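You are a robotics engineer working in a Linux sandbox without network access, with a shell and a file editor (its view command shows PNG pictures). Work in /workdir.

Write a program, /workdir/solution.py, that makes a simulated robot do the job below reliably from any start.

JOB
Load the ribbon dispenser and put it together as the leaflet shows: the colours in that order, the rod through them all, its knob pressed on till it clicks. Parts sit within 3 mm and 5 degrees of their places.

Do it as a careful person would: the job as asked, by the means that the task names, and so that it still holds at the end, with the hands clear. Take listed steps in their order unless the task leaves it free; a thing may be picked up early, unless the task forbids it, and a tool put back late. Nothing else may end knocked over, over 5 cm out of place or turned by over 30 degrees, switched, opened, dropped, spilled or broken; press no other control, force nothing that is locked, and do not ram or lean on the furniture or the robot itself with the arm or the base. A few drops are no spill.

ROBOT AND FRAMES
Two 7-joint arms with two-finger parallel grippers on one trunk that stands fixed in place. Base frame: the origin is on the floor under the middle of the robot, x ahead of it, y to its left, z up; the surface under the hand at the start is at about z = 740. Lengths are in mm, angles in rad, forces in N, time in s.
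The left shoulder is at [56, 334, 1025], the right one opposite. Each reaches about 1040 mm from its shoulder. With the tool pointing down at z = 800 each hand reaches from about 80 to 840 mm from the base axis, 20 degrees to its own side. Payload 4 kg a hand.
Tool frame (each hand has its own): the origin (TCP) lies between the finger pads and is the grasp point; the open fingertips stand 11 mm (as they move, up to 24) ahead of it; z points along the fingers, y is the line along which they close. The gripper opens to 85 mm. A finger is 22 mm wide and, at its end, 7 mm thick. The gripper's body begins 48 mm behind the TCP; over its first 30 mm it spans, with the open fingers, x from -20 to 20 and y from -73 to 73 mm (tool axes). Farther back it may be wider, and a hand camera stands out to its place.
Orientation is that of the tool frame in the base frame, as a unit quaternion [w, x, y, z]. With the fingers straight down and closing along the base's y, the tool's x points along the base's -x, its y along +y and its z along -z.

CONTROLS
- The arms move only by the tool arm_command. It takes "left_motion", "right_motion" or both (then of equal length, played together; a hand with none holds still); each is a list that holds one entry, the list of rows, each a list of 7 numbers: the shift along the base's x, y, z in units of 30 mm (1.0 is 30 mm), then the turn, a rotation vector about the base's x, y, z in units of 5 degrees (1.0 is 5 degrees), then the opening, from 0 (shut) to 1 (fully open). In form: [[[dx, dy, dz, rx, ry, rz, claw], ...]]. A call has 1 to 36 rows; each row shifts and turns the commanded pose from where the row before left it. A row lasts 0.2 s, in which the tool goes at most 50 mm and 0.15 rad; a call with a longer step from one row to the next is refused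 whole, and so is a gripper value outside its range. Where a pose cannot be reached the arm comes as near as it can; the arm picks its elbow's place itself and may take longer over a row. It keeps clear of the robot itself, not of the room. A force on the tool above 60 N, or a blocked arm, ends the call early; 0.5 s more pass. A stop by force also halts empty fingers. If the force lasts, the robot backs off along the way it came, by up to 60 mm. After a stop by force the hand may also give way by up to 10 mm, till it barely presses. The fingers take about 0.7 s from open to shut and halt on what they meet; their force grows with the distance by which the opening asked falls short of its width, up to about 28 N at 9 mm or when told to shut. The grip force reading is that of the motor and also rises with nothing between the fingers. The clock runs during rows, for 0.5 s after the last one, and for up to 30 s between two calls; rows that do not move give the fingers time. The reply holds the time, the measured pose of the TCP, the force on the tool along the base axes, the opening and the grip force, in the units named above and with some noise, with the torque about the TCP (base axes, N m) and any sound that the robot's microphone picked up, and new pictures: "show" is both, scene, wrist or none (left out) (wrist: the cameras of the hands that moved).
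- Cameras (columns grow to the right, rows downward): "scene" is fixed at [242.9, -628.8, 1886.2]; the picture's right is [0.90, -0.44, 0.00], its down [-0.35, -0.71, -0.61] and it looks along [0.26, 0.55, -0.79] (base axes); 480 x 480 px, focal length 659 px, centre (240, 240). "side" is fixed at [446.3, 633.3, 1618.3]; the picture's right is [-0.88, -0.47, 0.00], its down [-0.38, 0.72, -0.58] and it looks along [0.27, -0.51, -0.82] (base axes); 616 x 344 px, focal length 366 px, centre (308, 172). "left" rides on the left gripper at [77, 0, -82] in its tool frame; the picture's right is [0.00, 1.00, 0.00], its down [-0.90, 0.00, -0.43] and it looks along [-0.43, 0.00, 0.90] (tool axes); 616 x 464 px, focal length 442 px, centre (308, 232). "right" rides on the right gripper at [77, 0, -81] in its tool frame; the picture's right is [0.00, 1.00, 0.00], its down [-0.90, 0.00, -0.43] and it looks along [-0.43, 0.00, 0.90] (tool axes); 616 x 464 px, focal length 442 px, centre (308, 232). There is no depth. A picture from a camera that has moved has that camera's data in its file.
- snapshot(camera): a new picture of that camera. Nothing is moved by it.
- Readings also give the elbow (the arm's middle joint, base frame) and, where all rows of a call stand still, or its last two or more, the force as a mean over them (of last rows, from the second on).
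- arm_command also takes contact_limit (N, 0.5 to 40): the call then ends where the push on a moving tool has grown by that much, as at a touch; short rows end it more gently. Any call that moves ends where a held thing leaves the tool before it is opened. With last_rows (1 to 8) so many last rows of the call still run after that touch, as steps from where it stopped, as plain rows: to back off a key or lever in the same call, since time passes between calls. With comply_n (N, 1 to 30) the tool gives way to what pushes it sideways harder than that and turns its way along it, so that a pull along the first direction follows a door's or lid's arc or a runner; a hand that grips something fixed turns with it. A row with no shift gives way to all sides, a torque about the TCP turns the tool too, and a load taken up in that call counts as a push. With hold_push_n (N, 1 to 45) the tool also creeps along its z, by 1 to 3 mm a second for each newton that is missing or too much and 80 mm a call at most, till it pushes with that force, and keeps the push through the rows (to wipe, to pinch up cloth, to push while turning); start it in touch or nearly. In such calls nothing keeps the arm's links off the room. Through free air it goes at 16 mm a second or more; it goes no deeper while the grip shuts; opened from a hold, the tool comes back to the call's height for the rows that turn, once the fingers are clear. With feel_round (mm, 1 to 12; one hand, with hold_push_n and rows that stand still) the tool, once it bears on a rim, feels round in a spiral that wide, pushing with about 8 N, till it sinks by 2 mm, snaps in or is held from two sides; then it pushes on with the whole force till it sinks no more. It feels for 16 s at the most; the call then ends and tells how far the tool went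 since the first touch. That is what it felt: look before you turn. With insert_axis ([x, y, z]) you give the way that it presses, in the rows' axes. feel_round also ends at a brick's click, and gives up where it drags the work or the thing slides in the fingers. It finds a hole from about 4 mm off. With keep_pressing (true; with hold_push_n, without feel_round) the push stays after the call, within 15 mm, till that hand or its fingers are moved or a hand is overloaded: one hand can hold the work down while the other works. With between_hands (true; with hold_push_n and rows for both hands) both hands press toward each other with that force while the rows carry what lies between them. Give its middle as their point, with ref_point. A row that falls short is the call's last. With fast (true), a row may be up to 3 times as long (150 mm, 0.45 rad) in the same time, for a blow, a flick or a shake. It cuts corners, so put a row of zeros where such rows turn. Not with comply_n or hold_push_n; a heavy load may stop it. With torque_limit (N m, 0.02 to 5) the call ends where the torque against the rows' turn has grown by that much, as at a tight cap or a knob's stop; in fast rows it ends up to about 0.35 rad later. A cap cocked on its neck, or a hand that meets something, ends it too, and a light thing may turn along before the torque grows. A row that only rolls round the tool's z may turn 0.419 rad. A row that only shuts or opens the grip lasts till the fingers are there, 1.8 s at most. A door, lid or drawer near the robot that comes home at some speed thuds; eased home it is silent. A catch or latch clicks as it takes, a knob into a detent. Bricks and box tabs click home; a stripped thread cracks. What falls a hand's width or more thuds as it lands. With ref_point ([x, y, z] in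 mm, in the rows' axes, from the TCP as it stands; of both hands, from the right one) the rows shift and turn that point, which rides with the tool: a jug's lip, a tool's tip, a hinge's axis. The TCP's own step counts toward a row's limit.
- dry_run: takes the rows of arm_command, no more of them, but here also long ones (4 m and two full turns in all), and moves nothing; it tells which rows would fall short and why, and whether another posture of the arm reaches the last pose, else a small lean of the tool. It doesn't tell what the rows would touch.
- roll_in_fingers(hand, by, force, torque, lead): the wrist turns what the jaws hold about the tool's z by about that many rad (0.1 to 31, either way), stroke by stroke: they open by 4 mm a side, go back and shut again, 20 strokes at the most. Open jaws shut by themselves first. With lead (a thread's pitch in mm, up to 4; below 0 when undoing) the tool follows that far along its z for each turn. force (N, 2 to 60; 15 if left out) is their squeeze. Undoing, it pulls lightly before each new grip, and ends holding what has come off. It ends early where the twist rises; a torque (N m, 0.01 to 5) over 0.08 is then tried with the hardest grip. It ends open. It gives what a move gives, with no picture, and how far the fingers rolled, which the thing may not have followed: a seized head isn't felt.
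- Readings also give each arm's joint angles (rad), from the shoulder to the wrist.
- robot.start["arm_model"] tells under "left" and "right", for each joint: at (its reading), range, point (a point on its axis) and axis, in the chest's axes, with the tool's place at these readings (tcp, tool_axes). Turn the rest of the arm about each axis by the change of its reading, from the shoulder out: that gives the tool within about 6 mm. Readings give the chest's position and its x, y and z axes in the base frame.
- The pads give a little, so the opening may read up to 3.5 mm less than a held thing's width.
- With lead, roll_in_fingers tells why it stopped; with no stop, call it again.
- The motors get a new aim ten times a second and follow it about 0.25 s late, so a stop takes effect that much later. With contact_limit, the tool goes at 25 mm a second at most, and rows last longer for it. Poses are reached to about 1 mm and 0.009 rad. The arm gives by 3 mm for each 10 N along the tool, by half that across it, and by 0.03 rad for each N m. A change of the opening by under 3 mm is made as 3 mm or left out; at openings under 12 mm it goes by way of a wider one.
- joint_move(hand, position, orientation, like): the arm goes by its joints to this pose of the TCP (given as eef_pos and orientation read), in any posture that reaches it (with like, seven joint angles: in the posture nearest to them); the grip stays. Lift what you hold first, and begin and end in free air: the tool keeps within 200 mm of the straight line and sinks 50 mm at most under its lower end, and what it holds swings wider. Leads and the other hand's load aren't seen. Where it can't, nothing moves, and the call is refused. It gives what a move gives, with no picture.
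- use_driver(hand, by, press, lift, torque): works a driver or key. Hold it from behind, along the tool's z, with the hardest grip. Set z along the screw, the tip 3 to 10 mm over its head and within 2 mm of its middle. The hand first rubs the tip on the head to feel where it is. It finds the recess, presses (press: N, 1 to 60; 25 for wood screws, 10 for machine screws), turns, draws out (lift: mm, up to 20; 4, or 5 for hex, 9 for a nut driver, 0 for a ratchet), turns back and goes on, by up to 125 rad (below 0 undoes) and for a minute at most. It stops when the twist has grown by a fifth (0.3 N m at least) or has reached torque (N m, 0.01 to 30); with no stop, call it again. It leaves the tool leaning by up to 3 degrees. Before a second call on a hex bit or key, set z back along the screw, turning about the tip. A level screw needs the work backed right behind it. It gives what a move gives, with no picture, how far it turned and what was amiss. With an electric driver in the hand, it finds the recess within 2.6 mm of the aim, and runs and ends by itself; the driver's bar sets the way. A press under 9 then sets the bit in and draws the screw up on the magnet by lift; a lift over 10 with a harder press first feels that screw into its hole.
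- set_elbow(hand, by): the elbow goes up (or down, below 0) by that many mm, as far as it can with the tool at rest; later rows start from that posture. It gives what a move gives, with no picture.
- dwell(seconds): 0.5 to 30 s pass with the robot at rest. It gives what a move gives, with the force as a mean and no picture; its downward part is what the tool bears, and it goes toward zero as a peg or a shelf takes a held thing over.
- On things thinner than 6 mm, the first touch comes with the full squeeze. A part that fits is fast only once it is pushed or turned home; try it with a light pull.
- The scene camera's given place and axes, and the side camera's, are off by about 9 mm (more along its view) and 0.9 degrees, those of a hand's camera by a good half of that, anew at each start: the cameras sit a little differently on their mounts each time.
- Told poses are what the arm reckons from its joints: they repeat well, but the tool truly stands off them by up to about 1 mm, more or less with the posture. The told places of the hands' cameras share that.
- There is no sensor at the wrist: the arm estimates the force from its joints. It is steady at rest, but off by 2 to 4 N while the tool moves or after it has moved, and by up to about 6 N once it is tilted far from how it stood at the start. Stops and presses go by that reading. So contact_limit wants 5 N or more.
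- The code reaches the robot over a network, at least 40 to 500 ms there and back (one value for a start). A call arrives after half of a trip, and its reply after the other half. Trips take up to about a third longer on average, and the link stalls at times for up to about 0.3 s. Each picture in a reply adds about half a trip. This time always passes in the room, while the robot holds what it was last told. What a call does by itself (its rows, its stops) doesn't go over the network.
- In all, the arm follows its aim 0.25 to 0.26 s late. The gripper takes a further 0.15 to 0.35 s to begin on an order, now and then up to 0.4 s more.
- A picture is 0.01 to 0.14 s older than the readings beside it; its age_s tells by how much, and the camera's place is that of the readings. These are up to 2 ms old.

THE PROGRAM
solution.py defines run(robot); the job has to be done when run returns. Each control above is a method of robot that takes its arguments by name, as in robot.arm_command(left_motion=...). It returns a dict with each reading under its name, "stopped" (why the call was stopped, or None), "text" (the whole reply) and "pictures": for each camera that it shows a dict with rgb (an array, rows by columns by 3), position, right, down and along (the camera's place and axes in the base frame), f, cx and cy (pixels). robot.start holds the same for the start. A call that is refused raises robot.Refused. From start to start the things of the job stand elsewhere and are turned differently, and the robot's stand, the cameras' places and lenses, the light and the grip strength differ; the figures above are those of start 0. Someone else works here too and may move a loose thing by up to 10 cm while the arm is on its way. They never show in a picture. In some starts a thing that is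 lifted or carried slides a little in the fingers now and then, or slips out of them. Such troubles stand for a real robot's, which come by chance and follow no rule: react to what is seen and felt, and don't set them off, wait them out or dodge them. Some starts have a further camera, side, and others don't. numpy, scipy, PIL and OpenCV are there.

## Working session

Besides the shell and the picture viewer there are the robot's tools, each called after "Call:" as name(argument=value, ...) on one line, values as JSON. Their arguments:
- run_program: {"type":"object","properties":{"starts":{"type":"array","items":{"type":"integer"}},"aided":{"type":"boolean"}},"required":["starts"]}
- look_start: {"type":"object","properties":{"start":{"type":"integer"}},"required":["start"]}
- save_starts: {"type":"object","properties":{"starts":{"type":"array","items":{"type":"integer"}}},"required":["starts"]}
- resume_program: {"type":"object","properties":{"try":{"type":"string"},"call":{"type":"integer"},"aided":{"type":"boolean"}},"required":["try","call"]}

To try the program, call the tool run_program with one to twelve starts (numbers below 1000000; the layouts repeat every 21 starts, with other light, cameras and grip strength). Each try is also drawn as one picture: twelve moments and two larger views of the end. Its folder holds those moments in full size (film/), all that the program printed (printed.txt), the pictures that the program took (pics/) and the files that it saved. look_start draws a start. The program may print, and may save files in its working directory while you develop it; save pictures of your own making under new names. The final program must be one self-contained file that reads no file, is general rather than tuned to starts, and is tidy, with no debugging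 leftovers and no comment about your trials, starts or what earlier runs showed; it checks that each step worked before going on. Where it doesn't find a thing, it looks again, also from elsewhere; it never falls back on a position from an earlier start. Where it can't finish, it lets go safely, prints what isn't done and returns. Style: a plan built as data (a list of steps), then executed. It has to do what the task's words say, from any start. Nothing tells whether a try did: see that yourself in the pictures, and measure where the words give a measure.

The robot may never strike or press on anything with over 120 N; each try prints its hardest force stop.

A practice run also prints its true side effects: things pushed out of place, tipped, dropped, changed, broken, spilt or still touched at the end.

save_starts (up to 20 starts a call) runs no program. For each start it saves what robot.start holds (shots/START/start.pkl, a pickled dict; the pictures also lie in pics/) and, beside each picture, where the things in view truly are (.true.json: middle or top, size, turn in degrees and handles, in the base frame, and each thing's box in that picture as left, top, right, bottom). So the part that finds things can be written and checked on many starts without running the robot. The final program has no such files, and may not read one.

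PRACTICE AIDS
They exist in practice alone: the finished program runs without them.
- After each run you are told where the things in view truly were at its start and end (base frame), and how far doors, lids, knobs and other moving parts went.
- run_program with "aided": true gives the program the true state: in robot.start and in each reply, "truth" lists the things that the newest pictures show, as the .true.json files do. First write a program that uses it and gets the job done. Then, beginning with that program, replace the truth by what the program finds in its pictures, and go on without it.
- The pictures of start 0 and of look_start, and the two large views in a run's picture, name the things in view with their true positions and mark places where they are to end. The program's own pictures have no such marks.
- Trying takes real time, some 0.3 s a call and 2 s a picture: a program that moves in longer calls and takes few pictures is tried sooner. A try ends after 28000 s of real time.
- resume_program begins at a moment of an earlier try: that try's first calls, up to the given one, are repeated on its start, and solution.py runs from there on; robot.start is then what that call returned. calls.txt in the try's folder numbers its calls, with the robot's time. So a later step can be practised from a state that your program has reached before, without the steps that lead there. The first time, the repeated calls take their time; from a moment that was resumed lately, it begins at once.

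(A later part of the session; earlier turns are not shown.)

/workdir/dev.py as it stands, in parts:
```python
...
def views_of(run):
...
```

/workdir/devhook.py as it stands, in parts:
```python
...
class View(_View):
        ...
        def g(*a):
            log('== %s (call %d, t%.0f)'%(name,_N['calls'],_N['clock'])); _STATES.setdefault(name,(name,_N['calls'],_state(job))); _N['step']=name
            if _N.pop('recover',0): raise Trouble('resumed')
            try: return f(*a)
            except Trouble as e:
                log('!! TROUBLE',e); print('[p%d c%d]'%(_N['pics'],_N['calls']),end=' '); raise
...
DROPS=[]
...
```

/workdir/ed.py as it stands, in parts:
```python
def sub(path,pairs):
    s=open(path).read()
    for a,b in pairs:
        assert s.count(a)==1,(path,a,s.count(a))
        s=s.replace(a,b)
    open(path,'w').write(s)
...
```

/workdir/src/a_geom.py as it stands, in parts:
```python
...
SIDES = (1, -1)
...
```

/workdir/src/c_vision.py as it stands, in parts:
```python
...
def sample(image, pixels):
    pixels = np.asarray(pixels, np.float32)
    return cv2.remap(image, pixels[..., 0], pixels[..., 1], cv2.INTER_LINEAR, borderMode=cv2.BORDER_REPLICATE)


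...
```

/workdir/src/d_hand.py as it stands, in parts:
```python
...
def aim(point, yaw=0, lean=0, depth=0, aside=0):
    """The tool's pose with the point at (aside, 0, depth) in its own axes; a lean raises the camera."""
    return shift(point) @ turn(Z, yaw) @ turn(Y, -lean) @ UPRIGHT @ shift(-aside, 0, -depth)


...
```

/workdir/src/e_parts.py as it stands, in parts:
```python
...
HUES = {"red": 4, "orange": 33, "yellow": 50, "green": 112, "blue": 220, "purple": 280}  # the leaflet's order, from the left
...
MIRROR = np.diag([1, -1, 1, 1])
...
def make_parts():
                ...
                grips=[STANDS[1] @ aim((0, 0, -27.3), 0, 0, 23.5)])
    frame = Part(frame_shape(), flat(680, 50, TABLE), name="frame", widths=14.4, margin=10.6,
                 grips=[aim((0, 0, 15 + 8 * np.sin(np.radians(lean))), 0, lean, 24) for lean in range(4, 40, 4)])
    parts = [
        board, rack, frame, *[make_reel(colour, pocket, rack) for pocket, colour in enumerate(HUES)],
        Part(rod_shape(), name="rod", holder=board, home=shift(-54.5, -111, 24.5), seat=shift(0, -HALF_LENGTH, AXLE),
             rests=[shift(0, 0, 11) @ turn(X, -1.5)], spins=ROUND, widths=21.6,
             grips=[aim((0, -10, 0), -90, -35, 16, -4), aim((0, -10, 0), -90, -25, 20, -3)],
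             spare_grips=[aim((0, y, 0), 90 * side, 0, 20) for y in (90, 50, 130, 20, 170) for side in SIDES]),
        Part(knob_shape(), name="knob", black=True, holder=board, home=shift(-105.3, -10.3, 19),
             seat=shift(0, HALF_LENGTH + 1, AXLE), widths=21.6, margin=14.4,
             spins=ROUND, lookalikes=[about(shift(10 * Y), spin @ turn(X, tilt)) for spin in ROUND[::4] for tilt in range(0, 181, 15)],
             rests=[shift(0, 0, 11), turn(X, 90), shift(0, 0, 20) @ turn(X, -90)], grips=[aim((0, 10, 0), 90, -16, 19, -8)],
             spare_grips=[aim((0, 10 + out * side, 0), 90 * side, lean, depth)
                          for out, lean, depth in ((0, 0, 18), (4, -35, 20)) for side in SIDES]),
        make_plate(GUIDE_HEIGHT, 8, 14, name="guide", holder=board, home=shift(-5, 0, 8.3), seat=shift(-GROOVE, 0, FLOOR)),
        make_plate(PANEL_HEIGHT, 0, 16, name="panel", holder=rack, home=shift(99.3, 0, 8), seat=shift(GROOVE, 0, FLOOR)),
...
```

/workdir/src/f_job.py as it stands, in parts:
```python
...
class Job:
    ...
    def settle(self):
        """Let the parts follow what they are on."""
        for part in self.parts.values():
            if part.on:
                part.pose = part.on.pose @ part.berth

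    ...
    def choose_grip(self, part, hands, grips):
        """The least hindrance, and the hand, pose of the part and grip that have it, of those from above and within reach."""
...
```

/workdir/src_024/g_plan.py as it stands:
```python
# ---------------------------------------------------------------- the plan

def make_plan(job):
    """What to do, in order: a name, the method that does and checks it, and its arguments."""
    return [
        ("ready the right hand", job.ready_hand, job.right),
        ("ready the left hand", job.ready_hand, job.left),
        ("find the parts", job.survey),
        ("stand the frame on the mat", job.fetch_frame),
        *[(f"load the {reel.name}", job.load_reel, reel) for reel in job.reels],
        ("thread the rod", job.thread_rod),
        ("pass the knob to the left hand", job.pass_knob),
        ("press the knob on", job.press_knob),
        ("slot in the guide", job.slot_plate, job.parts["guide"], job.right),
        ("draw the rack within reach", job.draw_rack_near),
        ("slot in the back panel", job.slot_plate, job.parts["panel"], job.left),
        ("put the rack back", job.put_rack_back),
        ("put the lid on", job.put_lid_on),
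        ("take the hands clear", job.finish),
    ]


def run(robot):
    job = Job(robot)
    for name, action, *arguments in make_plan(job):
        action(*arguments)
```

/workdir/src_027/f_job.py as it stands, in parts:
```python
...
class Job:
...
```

```bash
cd /workdir && sed -n 1,290p src/f_job.py
```

```text
# ---------------------------------------------------------------- the job

STATIONS = [np.array((x, y)) for x in (680, 450) for y in (-480, -240, 50, 330, 560)]   # between them they show the table
HOVER = 70
FREE = 2            # a hindrance of this depth may be no more than the error of a fit
OVER_REELS = 56     # fingertips at a groove stay this high, clear of the reels


class Job:
    def __init__(self, robot):
        self.left, self.right = self.hands = Hand(robot, "left"), Hand(robot, "right")
        self.parts = parts = make_parts()
        self.board, self.rack, self.frame = parts["board"], parts["rack"], parts["frame"]
        self.reels = [part for part in parts.values() if part.hue is not None]
        self.lost = None        # the part to look for before going on
        self.bench = None       # where the frame is to stand for the work
        self.spare = None       # a free spot behind it
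        self.rack_home = None   # where the rack stood before it was drawn near
        self.failed_grips = []  # the tool's poses at them, since the last one that worked
        self.clicked = False    # whether the knob has latched

    # ---- looking

    def settle(self):
        """Let the parts follow what they are on."""
        for part in self.parts.values():
            if part.on:
                part.pose = part.on.pose @ part.berth

    def screens(self, part):
        """The things that may stand in the way of a look at this one."""
        self.settle()
        return [other for other in self.parts.values() if other is not part and distance(other.pose, part.pose) < 300]

    def use(self, hand):
        """Give one hand the room to work."""
        other = self.other(hand)
        if distance(other.tool, other.rest) > 20:
            other.travel(other.rest)
        return hand

    def other(self, hand):
        return self.left if hand is self.right else self.right

    def eye_near(self, spot):
        """The empty hand that is nearer to the spot."""
        return self.use(min(self.hands, key=lambda hand: (bool(hand.load), -hand.side * spot[1])))

    def overviews(self, part):
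        """Spots with a view of each: first where the part was last seen, then all over the table."""
        last = part.pose[:2, 3].copy()
        for spot in [last, *sorted(STATIONS, key=lambda station: np.linalg.norm(station - last))]:
            with suppress(Trouble):
                yield spot, self.eye_near(spot).look_at((*spot, TABLE), 420)

    def find_base(self, base):
        """Search for the frame or a holder, along with what is on it."""
        laden = Body(Shape())
        laden.shape.include(base.shape, 0 * X)
        for part in self.parts.values():
            if part.on is base:
                laden.shape.include(part.shape, part.berth[:3, 3])
        yaws = heading(base.pose) + steps(70, 2)
        for spot, view in self.overviews(base):
            poses = [flat(*(spot + tile[:2]), TABLE, yaw) for tile, yaw in product(grid(140, 140), yaws)]
            if fit_best([view], laden, search([view], laden.shape, poses, grid(70, 4), 4), RESTING, needed=0.55):
                base.pose = flat(*laden.pose[:2, 3], TABLE, heading(laden.pose))
                self.settle()
                return view
        raise Trouble("is nowhere to be seen", base)

    def sightings(self, part, spot, view, known):
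        """Where the view seems to show the part, best first: near the known poses or lying anywhere."""
        coloured = cv2.blur(np.float32(part.has_colour(*view.tints(cv2.blur(view.image, (5, 5))))), (41, 41))
        yaws = heading(known[0]) + steps(180, min(12, part.turn_step(5)))
        guesses = [search([view], part.shape, [pose], grid(16, 2))[0] for pose in known]
        for tile in grid(140, 140) + (*spot, TABLE + 4):
            shifts = grid(70, 4)
            shifts = shifts[sample(coloured, view.pixels(tile + shifts + 12 * Z)[None])[0] > 0.08]
            if len(shifts):
                guesses += search([view], part.shape, [flat(*tile, yaw) @ rest for yaw, rest in product(yaws, part.rests)], shifts, 3)
        trials = [Body(part.shape, pose) for pose in guesses]
        for trial in trials:
            fit([view], trial, LOOSE, self.screens(part))
        likely = [trial for trial in trials if trial.match > 0.35 and part.has_colour(*colour_of(view, trial))]
        return sorted(likely, key=lambda trial: min(distance(trial.pose, pose) for pose in known) / 1000 - trial.match)

    def confirm(self, part, pose):
        """Whether two closer views show the part at about this pose; then it takes the pose that they show."""
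        part.pose, middle = pose, place(pose, part.shape.middle())
        part.level_pivot()
        with suppress(Trouble):
            views = [self.eye_near(middle).look_at(middle, 290, 0, lean) for lean in (44, 8)]
            self.see_frame(views[0])
            screens = self.screens(part)
            return (track(views, part, LOOSE, screens, span=24, rise=24, needed=0.3)
                    and track(views, part, LOOSE, screens, span=7, swing=0, rise=7, ways=part.lookalikes)
                    and part.has_colour(*colour_of(views[1], part)))
        return False

    def find_part(self, part):
        """Search for a loose part."""
        at_home, part.on = part.on is part.holder, None
        if at_home:
            self.find_base(part.holder)
        known = [part.pose, part.holder.pose @ part.home, self.frame.pose @ part.seat]
        for spot, view in self.overviews(part):
            if any(self.confirm(part, trial.pose) for trial in self.sightings(part, spot, view, known)[:2]):
                return self.note_seat(part)
        part.pose = known[0]
        raise Trouble("is nowhere to be seen", part)

    def see_frame(self, view):
        frame = self.frame
        frame.pose = flat(*frame.pose[:2, 3], TABLE, heading(frame.pose))
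        return track([view], frame, RESTING, self.screens(frame))

    def need_frame(self, view):
        if not self.see_frame(view):
            raise Trouble("is not where it was", self.frame)

    def see_load(self, hand, views, freedom=HELD):
        """Refit the held part, which may have slid in the fingers."""
        part = hand.load
        part.pose = hand.tool @ hand.hold
        screens = [Body(finger_solids(round(hand.width)), hand.tool), *self.screens(part)]
        if not any(track(views, part, freedom, screens, span, swing, 5 * (len(views) - 1), part.twists, match)
                   for span, swing, match in ((12, 4, 0.7), (20, 30, 0.55))):
            raise Trouble("is not in the fingers as it should be", part)
        hand.note_hold()

    def watch(self, hand, eye=None):
        """Refit the frame and the part that is held near it."""
        view = (eye or hand).view()
        self.need_frame(view)
        self.see_load(hand, [view])

    def sight(self, hand, point):
        """Refit the frame and the held part from two places of the other hand's camera, around a point in the frame."""
        frame = self.frame
        views = [self.other(hand).look_at(place(frame.pose, point), 280, 0, lean) for lean in (44, -8)]
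        self.need_frame(views[0])
        fit(views, frame, slack(4, 0.01), self.screens(frame))
        self.see_load(hand, views, SIGHTED)

    def note_seat(self, part):
        """Note, and tell, whether the part as last seen sits in its place in the frame."""
        errors = [inv(self.frame.pose @ part.seat) @ part.pose @ spin for spin in part.spins]
        sits = any(np.linalg.norm(error[:3, 3]) < 2.6 and np.linalg.norm(rotation(error)) < 4.5 for error in errors)
        part.on = self.frame if sits and (self.clicked or part.name != "knob") else None
        return bool(part.on)

    def check(self, part, view, freedom=LOOSE):
        """Make sure that the part sits in its place in the frame."""
        self.need_frame(view)
        part.pose, part.pivot = self.frame.pose @ part.seat, SAME
        if not (track([view], part, freedom, self.screens(part), span=4, swing=2, needed=0.5) and self.note_seat(part)):
            raise Trouble("does not sit in its place", part)

    # ---- handling

    def hindrance(self, part, tool, width):
        """How deep the hand would dip into the table or another thing at this grip; more if it has failed before."""
        points = place(tool, np.vstack([hand_points(width), hand_points(width + part.margin)]))
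        covers = [2000 * other.cover(points, tool[:3, 3] + 2000 * Z).max() for other in self.screens(part)]
        failures = sum(distance(tool, pose) < 8 and np.linalg.norm(rotation(inv(tool) @ pose)) < 12 for pose in self.failed_grips)
        return max(TABLE - points[:, 2].min(), *covers, FREE) + 10 * failures

    def choose_grip(self, part, hands, grips):
        """The least hindrance, and the hand, pose of the part and grip that have it, of those from above and within reach."""
        poses = sorted((part.pose @ spin for spin in part.spins), key=lambda pose: -round(pose[2, 2], 3))
        best = np.inf, None, None, None
        for pose, grip, hand in product(poses, grips, hands):
            if part.handed and hand is self.right:
                grip = MIRROR @ grip @ MIRROR
            tool = pose @ grip
            from_above = tool[2, 0] > -0.66 and tool[2, 2] < -0.5
            if best[0] > FREE and from_above and not hand.load and hand.reaches(tool) and hand.reaches(backed(tool, HOVER)):
                best = min(best, (self.hindrance(part, tool, part.width(grip)), hand, pose, grip), key=lambda choice: choice[0])
        return best

    def pick(self, part, hands, grips=None):
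        """Look at the part from just above, grip it and give the hand that has it."""
        for hand in hands:
            if hand.load is part:
                return hand
        _, hand, pose, grip = self.choose_grip(part, hands, grips or part.grips)
        if not hand:
            raise Trouble("cannot be gripped where it lies", part)
        if self.other(hand).load is not part:
            self.use(hand)
        width = part.width(grip)
        hand.travel(backed(pose @ grip, HOVER), opening=width + part.margin)
        view, seen = hand.view(), Body(part.shape, pose)
        seen.level_pivot()
        if not track([view], seen, RESTING, self.screens(part), needed=0.45):
            raise Trouble("is not where it was", part)
        part.on, part.pose, goal = None, seen.pose, seen.pose @ grip
        self.failed_grips.append(goal)
        if hand.move(backed(goal, 50), goal, pace=8, contact_limit=8):
            if distance(hand.tool, goal) > 4:
                raise Trouble("is not free to be gripped", part)
            hand.move(hand.aim @ shift(0, 0, fingertip(hand.claw) - fingertip(width)))
        hand.take(part, grip)
        hand.makeshift = grips is part.spare_grips
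        self.failed_grips.clear()
        return hand

    def lay_out(self, part):
        """Take a part as it comes and lay it on the mat, turned so that it can be taken as it needs to be."""
        hand = self.pick(part, self.hands[::-1], part.spare_grips)
        self.lay_down(hand)
        if not track([hand.view()], part, RESTING, span=25):
            raise Trouble("is not on the mat", part)

    def fetch(self, part, *hands):
        """Take a part by a grip that suits its place in the frame, by way of the mat if it lies wrong for that."""
        holders = [hand for hand in self.hands if hand.load is part]
        if holders:
            lies_wrong = holders[0].makeshift
        else:
            lies_wrong = not part.on and (self.choose_grip(part, hands, part.grips)[0]
                                          > self.choose_grip(part, self.hands, part.spare_grips)[0] + FREE)
        if lies_wrong:
            self.lay_out(part)
        return self.pick(part, hands)

    def hand_over(self, giver):
        """Tilt a plate that is held by its edges toward the other hand, which takes it by its faces."""
        tilted = shift(self.spare[0, 3] + 80, 0, TABLE + 150) @ turn(X, -45 * giver.side) @ UPRIGHT
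        self.carry(self.use(giver), tilted @ giver.hold, TABLE + 110)
        taker = self.pick(giver.load, [self.other(giver)], giver.load.grips[:1])
        giver.release()
        giver.move(giver.aim @ shift(-HOVER * Z))
        taker.note_hold()
        return self.use(taker)

    def lay_down(self, hand):
        """Set the held part on the free spot of the mat, and ease the fingers off it."""
        part = hand.load
        rest = min(part.rests[:2], key=lambda rest: (rest @ inv(hand.hold))[2, 2])
        goal = self.spare @ shift(place(rest, part.shape.middle()) * [-1, -1, 0]) @ rest
        self.carry(hand, shift(12 * Z) @ goal, goal[2, 3] + 100)
        self.put(hand, shift(-1.5 * Z) @ goal)
        hand.move(opening=hand.width + 4, pause=5, pressing=True)
        self.leave(hand)
        part.pose = goal
        part.level_pivot()

    def carry(self, hand, goal, height):
        """Bring the held part to the goal, lifted so that its origin passes at the height."""
        back, pose = inv(hand.hold), hand.load.pose
        hand.move(raised(pose, height) @ back, pace=15)
        hand.move(raised(goal, height) @ back, goal @ back, pace=30)

    def line_up(self, hand, goal, point=None):
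        """Hold the part at a pose in the frame, going by its own camera, or by the other one around the point."""
        for _ in range(3):
            if point is None:
                self.watch(hand)
            else:
                self.sight(hand, point)
            before = hand.aim
            hand.move(self.frame.pose @ goal @ inv(hand.hold), pace=10)
            if distance(before, hand.aim) < 5 and np.linalg.norm(rotation(inv(before) @ hand.aim)) < 1.5:
                return

    def put(self, hand, goal, pace=4):
        """Move the held part to the goal, or till it touches; gives what is left of the way."""
        hand.move(goal @ inv(hand.hold), pace=pace, contact_limit=7)
        return distance(hand.load.pose, goal)

    def ease_in(self, hand, goal, eye=None):
        """Lower the held part to a pose in the frame.  Where it catches, sway it under a light push till it drops in.

        A long part that catches at one end tips in the fingers unfelt, so the eye looks at it.
        """
        part, frame = hand.load, self.frame
        ends = [side * INSIDE * Y for side in SIDES] if eye else [0 * Y]
        for size in (0, 3, 5, 7):
            self.put(hand, frame.pose @ goal)
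            if size:
                pushed = shift(-Z) @ hand.aim
                ways = [side * size * axis for axis in frame.pose[:3, :2].T for side in (1, -1, 0)]
                hand.move(pushed, *[shift(way) @ pushed for way in ways], pace=1.5, pressing=True)
                self.put(hand, frame.pose @ goal)
            if eye:
                self.watch(hand, eye)
            if np.max(place(inv(frame.pose @ goal) @ part.pose, ends)[:, 2]) < 3:
                return
```

```bash
cd /workdir && sed -n 290,540p src/f_job.py; cat src/g_plan.py
```

```text
                return
        hand.move(shift(30 * Z) @ hand.aim, pace=8)
        raise Trouble("caught on the way down", part)

    def leave(self, hand):
        hand.release()
        hand.move(shift(HOVER * Z) @ hand.aim)

    def draw_off(self, hand, goal, nose=0):
        """If the held part's nose is at the frame's axle, draw it back to a pose in the frame; tells whether it was."""
        part = hand.load
        x, y, z = place(inv(self.frame.pose @ goal) @ part.pose, nose * Y) - nose * Y
        on_axle = np.hypot(x, z) < 8
        if on_axle:
            hand.move(shift(-y * part.pose[:3, 1]) @ hand.aim, pace=8)
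        return on_axle

    def brace(self, hand, point, lean=-12, depth=17):
        """Set the side of the shut fingers against a point at the hand's own end of the frame."""
        goal = self.frame.pose @ aim(point, 90 * hand.side, lean, depth, -14)
        hand.travel(shift(20 * hand.side * self.frame.pose[:3, 1]) @ goal, opening=0)
        hand.move(goal, pace=5, contact_limit=10)

    def stand_off(self, hand):
        hand.move(shift(15 * hand.side * self.frame.pose[:3, 1]) @ hand.aim, contact_limit=20)
        hand.move(shift(HOVER * Z) @ hand.aim)

    # ---- getting ready

    def ready_hand(self, hand):
        hand.unwind()
        views = [hand.look_at((x + np.random.uniform(-30, 30), y * hand.side, TABLE), 420) for x, y in ((620, 220), (660, 380))]
        mount = find_mount(views)
        hand.travel(hand.rest)
        if mount is None:
            raise Trouble(f"the {hand.name} camera does not show its fingers clearly")
        hand.mount = mount

    def survey(self):
        self.find_base(self.board)
        view = self.find_base(self.rack)
        hues = np.nan_to_num([colour_of(view, reel, self.reels)[0] for reel in self.reels], nan=170)
        homes, gaps = [reel.home for reel in self.reels], [hue_gap(hues, reel.hue) ** 2 for reel in self.reels]
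        for reel, stand in zip(self.reels, linear_sum_assignment(gaps)[1]):
            reel.home = homes[stand]
        self.find_base(self.frame)
        rack_side = place(self.rack.pose, self.rack.shape.corners)[:, 1].min()
        board_side = place(self.board.pose, self.board.shape.corners)[:, 1].max()
        self.bench = flat(min(500, self.board.pose[0, 3] - 210), min(0, rack_side - 160), TABLE)
        self.spare = flat(self.bench[0, 3] + 120, min(20, (rack_side + board_side) / 2), TABLE)

    def fetch_frame(self):
        hand = self.pick(self.frame, self.hands)
        self.carry(hand, shift(8 * Z) @ self.bench, TABLE + 30)
        self.put(hand, shift(-3 * Z) @ self.bench)
        self.leave(hand)
        self.need_frame(self.eye_near(self.bench[:3, 3]).look_at(place(self.bench, 40 * Z), 260))
        if distance(self.frame.pose, self.bench) > 15:
            raise Trouble("the frame is not on the mat")

    # ---- the reels and the rod

    def load_reel(self, reel):
        hand = self.fetch(reel, self.left)
        above = shift(52 * Z) @ reel.seat
        self.carry(hand, self.frame.pose @ above, TABLE + PEG_TOP + REEL_RADIUS + 8)
        self.line_up(hand, above)
        self.ease_in(hand, shift(Z) @ reel.seat)
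        self.leave(hand)
        self.check(reel, hand.view())

    def thread_rod(self, rod):
        height = TABLE + (56 if rod.on else 100)
        hand = self.fetch(rod, self.right)
        outside = shift(-(ROD_LENGTH + 22) * Y) @ rod.seat
        start = self.frame.pose @ outside
        if not self.draw_off(hand, outside, ROD_LENGTH):
            self.carry(hand, shift(rod.pose[0, 3] - start[0, 3], 0, 16) @ start, height)
            self.carry(hand, start, TABLE + 56)
        self.line_up(hand, outside, (0, -HALF_LENGTH, AXLE))
        self.brace(self.left, (0, HALF_LENGTH, AXLE + 22))
        through = all(map(self.feed_rod, (ROD_LENGTH + 4, 215, 125, 33))) and self.enter_far_wall()
        if through:
            self.feed_rod(-3)
            self.leave(hand)
        else:
            self.draw_off(hand, outside, ROD_LENGTH)
        self.stand_off(self.left)
        if not through:
            raise Trouble("the rod caught on its way through")
        self.check(rod, self.left.look_at(place(self.frame.pose, AXLE * Z), 290), ON_AXLE)

    def feed_rod(self, out):
        """Slide the held rod on till so much of it is left outside; tells whether it got there."""
        hand, at_wall = self.right, (0, min(out, ROD_LENGTH), 0)
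        way = place(self.frame.pose @ shift(0, -out, -0.4) @ hand.load.seat, at_wall) - place(hand.load.pose, at_wall)
        return not hand.move(shift(way) @ hand.aim, pace=4, contact_limit=8)

    def enter_far_wall(self):
        """Try for the far hole, with the rod's tip straight ahead and then a little to each side."""
        hand, hold = self.right, self.right.hold
        for axis in (0 * X, *Shape.spokes(Y, 6), *(1.8 * Shape.spokes(Y, 5))):
            hand.hold = hold @ turn(axis, 0.5)
            hand.move(self.frame.pose @ shift(-33 * Y) @ hand.load.seat @ inv(hand.hold), pace=4)
            if self.feed_rod(13):
                return True
        return False

    # ---- the knob

    def press_knob(self, knob):
        frame, hand = self.frame, self.fetch(knob, self.left)
        self.draw_off(hand, shift(20 * Y) @ knob.seat)
        self.carry(hand, frame.pose @ shift(0, 10, 95) @ knob.seat, TABLE + 135)
        self.watch(hand)
        hand.move(*[frame.pose @ shift(0, 20, z) @ knob.seat @ inv(hand.hold) for z in (30, 0.5)], pace=12)
        self.brace(self.right, (0, -HALF_LENGTH - 20, AXLE))
        if self.slip_knob_on():
            self.squeeze()
            hand.release()
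            if not self.clicked:
                self.stand_off(hand)
                self.brace(hand, (0, HALF_LENGTH + 22, AXLE), 0, 5)
                self.squeeze()
        for each in self.hands:
            self.stand_off(each)
        if not self.clicked:
            raise Trouble("did not click", knob)
        self.check(knob, hand.look_at(place(frame.pose, (0, HALF_LENGTH, AXLE)), 240), ON_AXLE)

    def slip_knob_on(self):
        hand, seat = self.left, self.frame.pose @ self.left.load.seat
        for x, z in ((0, 0.5), (0, 3), (0, -2), (2.5, 0.5), (-2.5, 0.5)):
            hand.move(seat @ shift(x, 18, z) @ inv(hand.hold), pace=4)
            if self.put(hand, seat @ shift(x, 1, z), pace=3) < 3.5:
                return True
        return False

    def close_hands(self, ways):
        """Move both hands at once, each toward the other by its way."""
        moves = {hand: -way * hand.side * self.frame.pose[:3, 1] for hand, way in zip(self.hands, ways)}
        count = int(np.abs(ways).max() // 2) + 1
        rows = {f"{hand.name}_motion": [[[*move / count / 30, 0, 0, 0, 0]] * count + [[0] * 7] * 2] for hand, move in moves.items()}
        reply = self.left.robot.arm_command(**rows, show="none")
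        for hand, move in moves.items():
            hand.reply = reply
            hand.aim = hand.tool if reply["stopped"] else shift(move) @ hand.aim
        return reply

    def squeeze(self):
        """Press the rod and its knob together between the hands, harder and harder till it clicks."""
        along, gap = self.frame.pose[:3, 1], np.inf
        for _ in range(22):
            reply = self.close_hands((2, 2))
            self.clicked = any(sound in reply["text"] for sound in ("snap", "click"))
            push, last, gap = self.left.read("wrist_force") @ along, gap, distance(self.left.tool, self.right.tool)
            if self.clicked or reply["stopped"] or push > 44 or (push > 12 and last - gap > 3):
                break
        self.close_hands([hand.side * (hand.aim - hand.tool)[:3, 3] @ along for hand in self.hands])

    # ---- the plates and the lid

    def slot_plate(self, plate):
        hand = self.fetch(plate, *self.hands[::1 if plate.holder is self.rack else -1])
        if hand.width > plate.widths[0]:
            hand = self.hand_over(hand)
        eye, over = self.other(hand), shift((WALL_TOP - FLOOR) * Z) @ plate.seat
        self.carry(hand, self.frame.pose @ shift(15 * Z) @ over, TABLE + PEG_TOP + 12)
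        self.line_up(hand, shift(15 * Z) @ over, (plate.seat[0, 3], 150 * eye.side, WALL_TOP))
        self.ease_in(hand, shift(-7 * Z) @ over, eye)
        tips = place(plate.seat @ inv(hand.hold), [(11 * side, 0, 25) for side in SIDES])[:, 2].min()
        self.put(hand, self.frame.pose @ shift(max(OVER_REELS - tips, 1) * Z) @ plate.seat)
        hand.move(opening=12, pause=5, pressing=True)
        hand.forget_load()
        hand.move(shift(HOVER * Z) @ hand.aim, pace=15)
        self.check(plate, eye.view(), IN_GROOVES)

    def slide_rack(self, goal):
        """Draw the rack over the table by one of its empty stands."""
        rack = self.rack
        hand = self.pick(rack, [self.left])
        hand.move(shift((goal - rack.pose)[:3, 3] * [1, 1, 0]) @ hand.aim, pace=8)
        self.leave(hand)
        view = hand.look_at(rack.pose[:3, 3], 380)
        if not track([view], rack, RESTING, self.screens(rack)) or distance(rack.pose, goal) > 12:
            raise Trouble("did not follow the hand", rack)
        rack.pose = flat(*rack.pose[:2, 3], TABLE, heading(rack.pose))
        self.settle()

    def draw_rack_near(self):
        panel = self.parts["panel"]
        if self.rack_home is None:
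            self.rack_home = self.rack.pose
        for way in range(0, 200, 10):
            if self.left.reaches(shift(-way, 0, HOVER) @ panel.pose @ panel.grips[0]):
                return way and self.slide_rack(shift(-(way + 8) * X) @ self.rack.pose)

    def put_rack_back(self):
        if distance(self.rack.pose, self.rack_home) > 8:
            self.slide_rack(self.rack_home)

    def put_lid_on(self, lid):
        hand = self.fetch(lid, self.right)
        above = shift(55 * Z) @ lid.seat
        self.carry(hand, self.frame.pose @ above, TABLE + PEG_TOP + 20)
        self.line_up(hand, above, (0, 170, WALL_TOP + 25))
        hand.move(shift(-35 * Z) @ hand.aim, pace=10)
        self.ease_in(hand, lid.seat, self.left)
        self.leave(hand)
        self.check(lid, self.use(self.left).look_at(place(self.frame.pose, (0, 50, WALL_TOP)), 290, 0, -8), ON_PEGS)

    # ---- after a trouble, and at the end

    def lift_hands(self):
        for hand in self.hands:
            if not hand.load:
                hand.move(raised(hand.aim, CLEAR), pressing=True)

    def recover(self, let_go):
        """Look for what was lost, and bring the frame back to the mat if it has strayed while empty."""
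        part, frame = self.lost, self.frame
        self.lift_hands()
        for hand in self.hands:
            if let_go and part and hand.load is part:
                self.lay_down(self.use(hand))
        if part and not any(hand.load is part for hand in self.hands):
            find = self.find_part if part.holder else self.find_base
            find(part)
        self.lost = None
        if part is frame and self.bench is not None and not any(reel.on is frame for reel in self.reels):
            if distance(frame.pose, self.bench) > 15 or abs(heading(frame.pose)) > 6:
                self.fetch_frame()

    def finish(self):
        """Set down whatever is still held, and take the hands clear."""
        self.lift_hands()
        for hand in self.hands:
            if hand.load in (self.frame, self.rack):
                self.leave(hand)
            elif hand.load:
                self.lay_down(self.use(hand))
        for hand in self.hands:
            hand.travel(hand.rest)


# ---------------------------------------------------------------- the plan

TRIES = 8


def make_plan(job):
    """What to do, in order: a name, the method that does and checks it, and what that works on."""
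    parts = job.parts
    return [
        ("ready the right hand", job.ready_hand, job.right),
        ("ready the left hand", job.ready_hand, job.left),
        ("find the parts", job.survey),
        ("stand the frame on the mat", job.fetch_frame),
        *[(f"load the {reel.name}", job.load_reel, reel) for reel in job.reels],
        ("thread the rod", job.thread_rod, parts["rod"]),
        ("lay the knob on the mat", job.lay_out, parts["knob"]),
        ("press the knob on", job.press_knob, parts["knob"]),
        ("slot in the guide", job.slot_plate, parts["guide"]),
        ("draw the rack within reach", job.draw_rack_near),
        ("slot in the back panel", job.slot_plate, parts["panel"]),
        ("put the rack back", job.put_rack_back),
        ("put the lid on", job.put_lid_on, parts["lid"]),
        ("take the hands clear", job.finish),
    ]


def attempt(robot, job, name, action, *things):
    """Do a step, over again where it goes wrong; tells whether it got done."""
    for tried in range(TRIES):
        try:
            if tried:
                job.recover(let_go=tried % 2 == 0)
            if not any(isinstance(thing, Part) and thing.on is job.frame for thing in things):
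                action(*things)
            return True
        except Trouble as trouble:
            print(f"{name}: {trouble}")
            job.lost = trouble.part or job.lost
        except robot.Refused as refusal:
            print(f"{name}: {refusal}")
    return False


def run(robot):
    job = Job(robot)
    plan = make_plan(job)
    for index, step in enumerate(plan):
        if not attempt(robot, job, *step):
            attempt(robot, job, *plan[-1])
            print("Not done:", "; ".join(name for name, *_ in plan[index:-1]))
            return
    print("The dispenser is loaded and put together.")
```

```bash
cd /workdir && cat build.py devhook.py dev.py ed.py x.py score.py L C; ls runs | tail -40
```

```text
"""build.py [final] | [dev] [resume RUN STEP] [stop STEP]"""
import sys,glob,pickle,zlib,base64
a=sys.argv[1:]
s=''.join(open(f).read() for f in sorted(glob.glob('/workdir/src/*.py')))
if 'final' not in a:
    s+=open('/workdir/devhook.py').read()
    if 'resume' in a:
        run,step=a[a.index('resume')+1:][:2]
        st=[v for k,v in pickle.load(open('/workdir/runs/%s/dev.pkl'%run,'rb'))['states'].items() if step in k][0]
        if 'as' in a: st=(a[a.index('as')+1],*st[1:])
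        s+='RESUME=%r\n'%base64.b64encode(zlib.compress(pickle.dumps(st))).decode(); print('resume',run,'call',st[1],st[0])
    if 'stop' in a: s+='STOP=%r\n'%a[a.index('stop')+1]
    if 'extra' in a: s+=open('/workdir/'+a[a.index('extra')+1]).read()
compile(s,'solution.py','exec'); open('/workdir/solution.py','w').write(s); print(len(s.split('\n')),'lines')


# ================= development hook (not part of the final program)
import time as _t, pickle as _p, traceback as _tb, zlib as _z, base64 as _b
np.set_printoptions(suppress=True,linewidth=220,precision=2)
_NAMES={}; _LOG=[]; _N=dict(calls=0,pics=0,clock=0); _PICS=[]
def log(*a): _LOG.append(' '.join(str(x) for x in a))
class _Rec:
    def __init__(s,r): s.r=r; s.start=r.start; s.Refused=r.Refused
    def __getattr__(s,n):
        f=getattr(s.r,n)
        def call(**k):
            r=f(**k); _N['calls']+=1
            if n=='snapshot':
                _N['pics']+=1
                if r.get('truth'): _N['truth']=r['truth']
                return r
            _N['clock']=r.get('clock',0)
            extra=[l for l in r['text'].split('\n') if not l.startswith(('left','right','chest','clock')) and l.strip() and not l.startswith('stops so')]
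            for h in ('left','right'):
                if h+'_motion' in k or k.get('hand')==h:
                    rows=np.array(k[h+'_motion'][0]) if h+'_motion' in k else np.zeros((0,7))
                    log('    c%d t%.0f %s n%d d%s r%s'%(_N['calls'],_N['clock'],h[0],len(rows),(rows[:,:3].sum(0)*30).round(1),(rows[:,3:6].sum(0)*5).round(1)),'@',r[h+'_eef_pos'],'F',r[h+'_wrist_force'],'T',r[h+'_torque'],'o',r[h+'_opening'],'J',np.round(r[h+'_joint angles'],1)[[0,1,2,4,6]].tolist(),{a:b for a,b in k.items() if not a.endswith('motion') and a not in ('show','like','orientation','position','hand')} or '',[e[:150] for e in extra] or '')
            return r
        return call
_fit_best=fit_best
def fit_best(views,body,guesses,freedom,screens=(),needed=0.6,doubt=0):
    old=body.pose; ok=_fit_best(views,body,guesses,freedom,screens,needed,doubt); body.name=getattr(body,'name',None) or _NAMES.get(id(body.shape),'?')
    d=inv(old)@body.pose if old is not None and body.pose is not None else SAME
    log('  fit p%d'%_N['pics'],getattr(body,'name','?'),'OK' if ok else 'FAIL','m%.2f n%d'%(body.match,body.seen),show(body.pose) if body.pose is not None else None,'moved',show(d))
    for v in views:
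        if body.pose is not None: v.drawn=[b for b in getattr(v,'drawn',[]) if b[0] is not body]+[(body,body.pose,[Body(s.shape,s.pose) for s in screens])]
    return ok
_view=Hand.view; _last=[]
def _flush(keep=0):
    for n,v,rec in _last[:max(0,len(_last)-keep)]:
        im=v.raw[...,::-1].copy()
        for b,pose,scr in getattr(v,'drawn',[]):
            t=Trace(v,Body(b.shape,pose),[Body(b.shape,pose),*scr,*v.fingers],3)
            if len(t.points):
                gap,w,_=t.pull(v,pose,0.8)
                for p,g,ww in zip(t.start.round().astype(int),gap,w): im[p[1],p[0]]=(255,255,0) if abs(g)<1.2 and ww>0 else (255,0,255)
        cv2.imwrite('f%03d.jpg'%n,im,[cv2.IMWRITE_JPEG_QUALITY,95])
        _PICS.append((n,rec,v.opening,v.mount,[(getattr(b,'name','?'),pose) for b,pose,_ in getattr(v,'drawn',[])]))
    del _last[:max(0,len(_last)-keep)]
_View=View
class View(_View):
    def __init__(s,picture,*a): _View.__init__(s,picture,*a); s.opening,s.mount=a; s.raw=np.asarray(picture['rgb']); s.rec={k:x for k,x in picture.items() if k!='rgb'}
def _v(self):
    _flush(1); v=_view(self); log('  view p%d'%_N['pics'],self.name[0],'bias',self.bias,'off aim',np.r_[(v.tool-self.aim)[:3,3],rotation(v.tool@inv(self.aim))]); _last.append((_N['pics'],v,v.rec)); return v
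Hand.view=_v
def _state(job):
    parts={n:{k:v for k,v in p.__dict__.items() if k in ('pose','pivot','home')}|dict(on=p.on and p.on.name) for n,p in job.parts.items()}
    hands=[({k:v for k,v in h.__dict__.items() if k in ('aim','claw','bias','mount','hold','width','makeshift')},h.load and h.load.name) for h in job.hands]
    return dict(parts=parts,hands=hands,lost=job.lost and job.lost.name,job={k:v for k,v in job.__dict__.items() if isinstance(v,(np.ndarray,float,int))})
def _restore(job,st):
    allp=job.parts
    for n,d in st['parts'].items(): allp[n].__dict__.update(d); allp[n].on=allp.get(d['on'])
    for h,(d,l) in zip(job.hands,st['hands']): h.__dict__.update(d); h.load=allp[l] if l else None
    job.__dict__.update(st['job']); job.lost=allp.get(st.get('lost'))
_make_plan=make_plan; _STATES={}; RESUME=None; STOP=None
def make_plan(job):
    plan=_make_plan(job); _NAMES.update({id(p.shape):p.name for p in job.parts.values()})
    if RESUME:
        name,calls,st=_p.loads(_z.decompress(_b.b64decode(RESUME))); _restore(job,st); _N['calls']=calls
        plan=plan[[name.split('#')[0] in s[0] for s in plan].index(True):]
        if '#' in name: _N['recover']=True
    if STOP: plan=plan[:[STOP in s[0] for s in plan].index(True)+1]
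    def wrap(name,f):
        def g(*a):
            log('== %s (call %d, t%.0f)'%(name,_N['calls'],_N['clock'])); _STATES.setdefault(name,(name,_N['calls'],_state(job))); _N['step']=name
            if _N.pop('recover',0): raise Trouble('resumed')
            try: return f(*a)
            except Trouble as e:
                log('!! TROUBLE',e); print('[p%d c%d]'%(_N['pics'],_N['calls']),end=' '); raise
        return g
    return [(s[0],wrap(s[0],s[1]),*s[2:]) for s in plan]
_recover=Job.recover
def _rc(job,let_go):
    name='%s#%d'%(_N['step'],_N['calls']); log('== recover',name); _STATES.setdefault(name,(name,_N['calls'],_state(job)))
    try: _recover(job,let_go)
    except Trouble as e: log('!! TROUBLE',e); print('[rec p%d c%d]'%(_N['pics'],_N['calls']),end=' '); raise
Job.recover=_rc
_run=run
def run(robot):
    t=_t.time()
    try: _run(_Rec(robot))
    except Exception as e: log(_tb.format_exc()); print('EXC',repr(e)[:200])
    finally:
        _flush(); open('log.txt','w').write('\n'.join(_LOG)); _p.dump(dict(states=_STATES,pics=_PICS),open('dev.pkl','wb'))
        print('calls %d pics %d clock %.0f real %.0f'%(_N['calls'],_N['pics'],_N['clock'],_t.time()-t))
def show(pose): return np.r_[pose[:3,3],rotation(pose)]

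# forced drops for practice: DROPS={start-independent list}
DROPS=[]
_carry=Job.carry
def _c(job,hand,goal,height):
    part=hand.load
    for d in DROPS:
        if d[0] in part.name:
            d[2]-=1
            if d[2]>=0: continue
            DROPS.remove(d); share=d[1]
            back,pose=inv(hand.hold),part.pose
            poses=[hand.aim,*hand.path(hand.aim,raised(pose,height)@back,15)]; n=len(poses)
            poses+=hand.path(poses[-1],raised(goal,height)@back,30)
            k=int(n*(1+share)) if share<0 else n+int(share*(len(poses)-n-1))
            rows=[np.r_[(b-a)[:3,3]/30,rotation(b@inv(a))/5,0 if i<k-2 else min(1,(hand.width+12)/85)].tolist() for i,(a,b) in enumerate(pairwise(poses[:k+2]))]
            hand.reply=hand.robot.arm_command(**{hand.name+'_motion':[rows[:36]]},show='none'); hand.aim=hand.tool; part.pose=hand.tool@hand.hold
            log('FORCED DROP',part.name,share); hand.claw=0
            raise Trouble('was dropped on purpose at %.2f'%share,hand.forget_load())
    return _carry(job,hand,goal,height)
Job.carry=_c
import pickle,sys,json,time,glob
import numpy as np
np.set_printoptions(suppress=True,linewidth=200,precision=2)
for f in sorted(glob.glob('/workdir/src/*.py')): exec(compile(open(f).read(),f,'exec'))
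from montage import montage
exec(open('/workdir/devtools.py').read())
def load(run): return pickle.load(open('/workdir/runs/%s/shots.pkl'%run,'rb'))
def views_of(run):
    d=pickle.load(open('/workdir/runs/%s/dev.pkl'%run,'rb')); files=sorted(f for f in glob.glob('/workdir/runs/%s/pics/*.png'%run) if not f.split('/')[-1].startswith('000'))
    files=files[len(files)-max(p[0] for p in d['pics']):]
    out={}
    class L(dict):
        def __missing__(s,n):
            _,rec,op,me,drawn=[p for p in d['pics'] if p[0]==n][0]
            if np.shape(me)==(6,): me=MOUNT@nudge(me)
            v=View({**rec,'rgb':cv2.imread(files[n-1])[...,::-1]},op,me); v.drawn=dict(drawn); s[n]=v; return v
    r=L(); r.states=d['states']; return r
def st_parts(V,step):
    st=[v for k,v in V.states.items() if step in k][0][2]; P=make_parts()
    for n,p in P.items(): p.__dict__.update(st['parts'][n]); p.on=P.get(st['parts'][n].get('on'))
    return P
def sub(path,pairs):
    s=open(path).read()
    for a,b in pairs:
        assert s.count(a)==1,(path,a,s.count(a))
        s=s.replace(a,b)
    open(path,'w').write(s)
def between(path,a,b,new):
    s=open(path).read(); i=s.index(a); j=s.index(b,i); open(path,'w').write(s[:i]+new+s[j:])
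DROPS=[['guide',0.6,0],['panel',0.55,0]]
"""score.py RUNPREFIX: short per-run digest of the logs (low matches, unwinds, long steps)"""
import sys,glob,re
for d in sorted(glob.glob('/workdir/runs/%s*'%sys.argv[1]),key=lambda d:int(d.split('start')[-1])):
    L=open(d+'/log.txt').read().split('\n'); low=[]; unw=0; step=''; extra=[]
    for l in L:
        if l.startswith('=='): step=l[3:].split(' (')[0]
        m=re.match(r'  fit (p\d+) (.*?) (OK|FAIL) m([\d.]+) n(\d+).*moved \[(.*)\]',l)
        if m:
            mv=[float(x) for x in m[6].split()]
            big=m[2]!='?' and 'recover' not in step and (max(map(abs,mv[:3]))>5 or max(map(abs,mv[3:]))>3)
            if float(m[4])<0.66 or big: low.append('%s %s %s%s'%(m[1],m[2],m[4],' mv%s'%[round(x) for x in mv] if big else ''))
        if ' n0 d' in l: unw+=1
        for w in re.findall(r'heard: [^\'"]*',l):
            if 'snap' not in w: extra.append(l.split()[0]+' '+w[:40])
    print(d.split('/')[-1],'unwinds',unw-2,'|','; '.join(low),'|',extra)
#!/bin/bash
# L run step [width]: log of a step, without views
sed -n "/== .*$2/,\$p" /workdir/runs/$1*/log.txt | awk 'NR>1&&/^(==|Traceback)/{exit}1' | grep -v '^  view' | sed -E 's/ +/ /g; s/ ?T \[[^]]*\]//; s/ J \[[^]]*\]//; s/\[ /[/g; s/ \]/]/g; s/r\[-?0\. -?0\. -?0\.\] //; s/contact_limit/cl/' | cut -c1-${3:-170}
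#!/bin/bash
# C run fromcall tocall [width]
awk -v a="c$2" -v b="c$3" '$1==a{p=1} p{print} $1==b{exit}' /workdir/runs/$1*/log.txt | grep -v '^  view' | sed -E 's/ +/ /g; s/ ?T \[[^]]*\]//; s/ J \[[^]]*\]//; s/\[ /[/g; s/ \]/]/g; s/r\[-?0\. -?0\. -?0\.\] //; s/contact_limit/cl/; s/ moved.*//; s/stopped in row/STOP/; s/\((left|right) hand\)//' | cut -c1-${4:-150}
014_start1
015_start1
016_start1
017_start1
018_start1
019_start1
020_start1
021_start1
022_start1
023_start1
024_start0
024_start2
024_start3
024_start4
024_start5
024_start6
025_start6
025_start7
025_start8
026_start7
027_start10
027_start11
027_start12
027_start13
027_start2
027_start7
027_start8
027_start9
028_start12
028_start14
028_start15
028_start16
028_start17
028_start18
028_start19
028_start20
028_start9
029_start21
029_start22
029_start23
```

```bash
cd /workdir && python - <<'E'
from ed import *
sub('src/e_parts.py',[("spare_grips=[aim((0, y, 0), 90 * side, 0, 20) for y in (90, 50, 130, 20, 170) for side in SIDES]),","spare_grips=[aim((0, -10, 0), 90 * side, lean, 20) for lean in (0, -25) for side in SIDES]),")])
E
cat > t_grips.py <<'E'
from dev import *
import sys
class R: start={'chest position':(0.1,0.2,1024.8)}
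def job_at(V,step):
    job=Job(R); st=[v for k,v in V.states.items() if step in k][0][2]
    for n,p in job.parts.items(): p.__dict__.update(st['parts'][n]); p.on=job.parts.get(st['parts'][n].get('on'))
    job.__dict__.update(st['job']); job.settle(); return job
def desc(part,grips,c):
    h,hand,pose,grip=c
    if not hand: return 'none'
    i=[k for k,g in enumerate(grips) if np.allclose(g,grip) or np.allclose(MIRROR@g@MIRROR,grip)][0]
    return '%.1f %s g%d'%(h,hand.name[0],i)
if __name__=='__main__':
  for run in sys.argv[1:]:
    V=views_of(run); out=[]
    for step,name,hs,sp in [('stand the frame','frame','lr',0),*[('load the '+c,c+' reel','l',0) for c in HUES],('thread','rod','r',0),('lay the knob','knob','rl',1),('press the knob','knob','l',0),('in the guide','guide','rl',0),('draw the rack','rack','l',0),('back panel','panel','lr',0),('put the lid','lid','r',0)]:
        try: job=job_at(V,step)
        except IndexError: continue
        p=job.parts[name]; hands=[job.left if c=='l' else job.right for c in hs]; g=p.spare_grips if sp else p.grips
        t=time.time(); c=job.choose_grip(p,hands,g); out.append('%s %s (%.1fs)'%(name[:6],desc(p,g,c),time.time()-t))
    print(run,' | '.join(out))
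E
python t_grips.py 029_start22 028_start14 028_start15 028_start16 028_start17 028_start18
```

```text
029_start22 frame 2.0 l g0 (0.0s) | red re 2.0 l g0 (0.0s) | orange 2.0 l g0 (0.0s) | yellow 2.0 l g0 (0.0s) | green  2.0 l g0 (0.0s) | blue r 2.0 l g0 (0.0s) | purple 2.0 l g0 (0.0s) | rod 2.0 r g0 (0.0s) | knob 2.0 r g0 (0.0s) | knob 2.0 l g0 (0.0s) | guide 2.0 r g0 (0.0s) | rack 2.0 l g0 (0.0s) | panel 2.0 l g0 (0.0s) | lid 2.0 r g0 (0.0s)
028_start14 frame 2.0 l g0 (0.0s) | red re 2.0 l g0 (0.0s) | orange 2.0 l g0 (0.0s) | yellow 2.0 l g0 (0.0s) | green  2.0 l g0 (0.0s) | blue r 2.0 l g0 (0.0s) | purple 2.0 l g0 (0.0s) | rod 2.0 r g0 (0.0s) | knob 2.0 r g0 (0.0s) | knob 2.0 l g0 (0.0s) | guide 2.0 r g0 (0.0s) | rack 2.0 l g0 (0.0s) | panel 2.0 l g0 (0.0s) | lid 2.0 r g0 (0.0s)
028_start15 frame 2.0 l g0 (0.0s) | red re 2.0 l g0 (0.0s) | orange 2.0 l g0 (0.0s) | yellow 2.0 l g0 (0.0s) | green  2.0 l g0 (0.0s) | blue r 2.0 l g0 (0.0s) | purple 2.0 l g0 (0.0s) | rod 2.0 r g0 (0.0s) | knob 2.0 r g0 (0.0s) | knob 2.0 l g0 (0.0s) | guide 2.0 r g0 (0.0s) | rack 2.0 l g0 (0.0s) | panel 2.0 l g0 (0.0s) | lid 2.0 r g0 (0.0s)
028_start16 frame 2.0 l g0 (0.0s) | red re 2.0 l g0 (0.0s) | orange 2.0 l g0 (0.0s) | yellow 2.0 l g0 (0.0s) | green  2.0 l g0 (0.0s) | blue r 2.0 l g0 (0.0s) | purple 2.0 l g0 (0.0s) | rod 2.0 r g0 (0.0s) | knob 2.0 r g0 (0.0s) | knob 2.0 l g0 (0.0s) | guide 2.0 r g0 (0.0s) | rack 2.0 l g0 (0.0s) | panel 2.0 l g0 (0.0s) | lid 2.0 r g0 (0.0s)
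028_start17 frame 2.0 l g0 (0.0s) | red re 2.0 l g0 (0.0s) | orange 2.0 l g0 (0.0s) | yellow 2.0 l g0 (0.0s) | green  2.0 l g0 (0.0s) | blue r 2.0 l g0 (0.0s) | purple 2.0 l g0 (0.0s) | rod 2.0 r g0 (0.0s) | knob 2.0 r g0 (0.0s) | knob 2.0 l g0 (0.0s) | guide 2.0 r g0 (0.0s) | rack 2.0 l g0 (0.0s) | panel 2.0 l g0 (0.0s) | lid 2.0 r g2 (0.0s)
028_start18 frame 2.0 l g0 (0.0s) | red re 2.0 l g0 (0.0s) | orange 2.0 l g0 (0.0s) | yellow 2.0 l g0 (0.0s) | green  2.0 l g0 (0.0s) | blue r 2.0 l g0 (0.0s) | purple 2.0 l g0 (0.0s) | rod 2.0 r g0 (0.0s) | knob 2.0 r g0 (0.0s) | knob 2.0 l g0 (0.0s) | guide 2.0 r g0 (0.0s) | rack 2.0 l g0 (0.0s) | panel 2.0 l g0 (0.0s) | lid 2.0 r g2 (0.0s)
```

```bash
cd /workdir && cat > x.py <<'E'
import random as _r
_run2=run
def run(robot):
    g=_r.Random(int(np.sum(np.asarray(robot.start['pictures']['scene']['rgb'],np.int64))))
    for n in g.sample(['frame',g.choice(list(HUES)),'rod','knob','guide','panel','lid'],3):
        DROPS.append([n,round(g.uniform(-0.6,0.95),2),g.choice((0,1)) if n=='knob' else 0])
    print('DROPS',DROPS)
    _run2(robot)
E
python build.py extra x.py
```

```text
1537 lines
```

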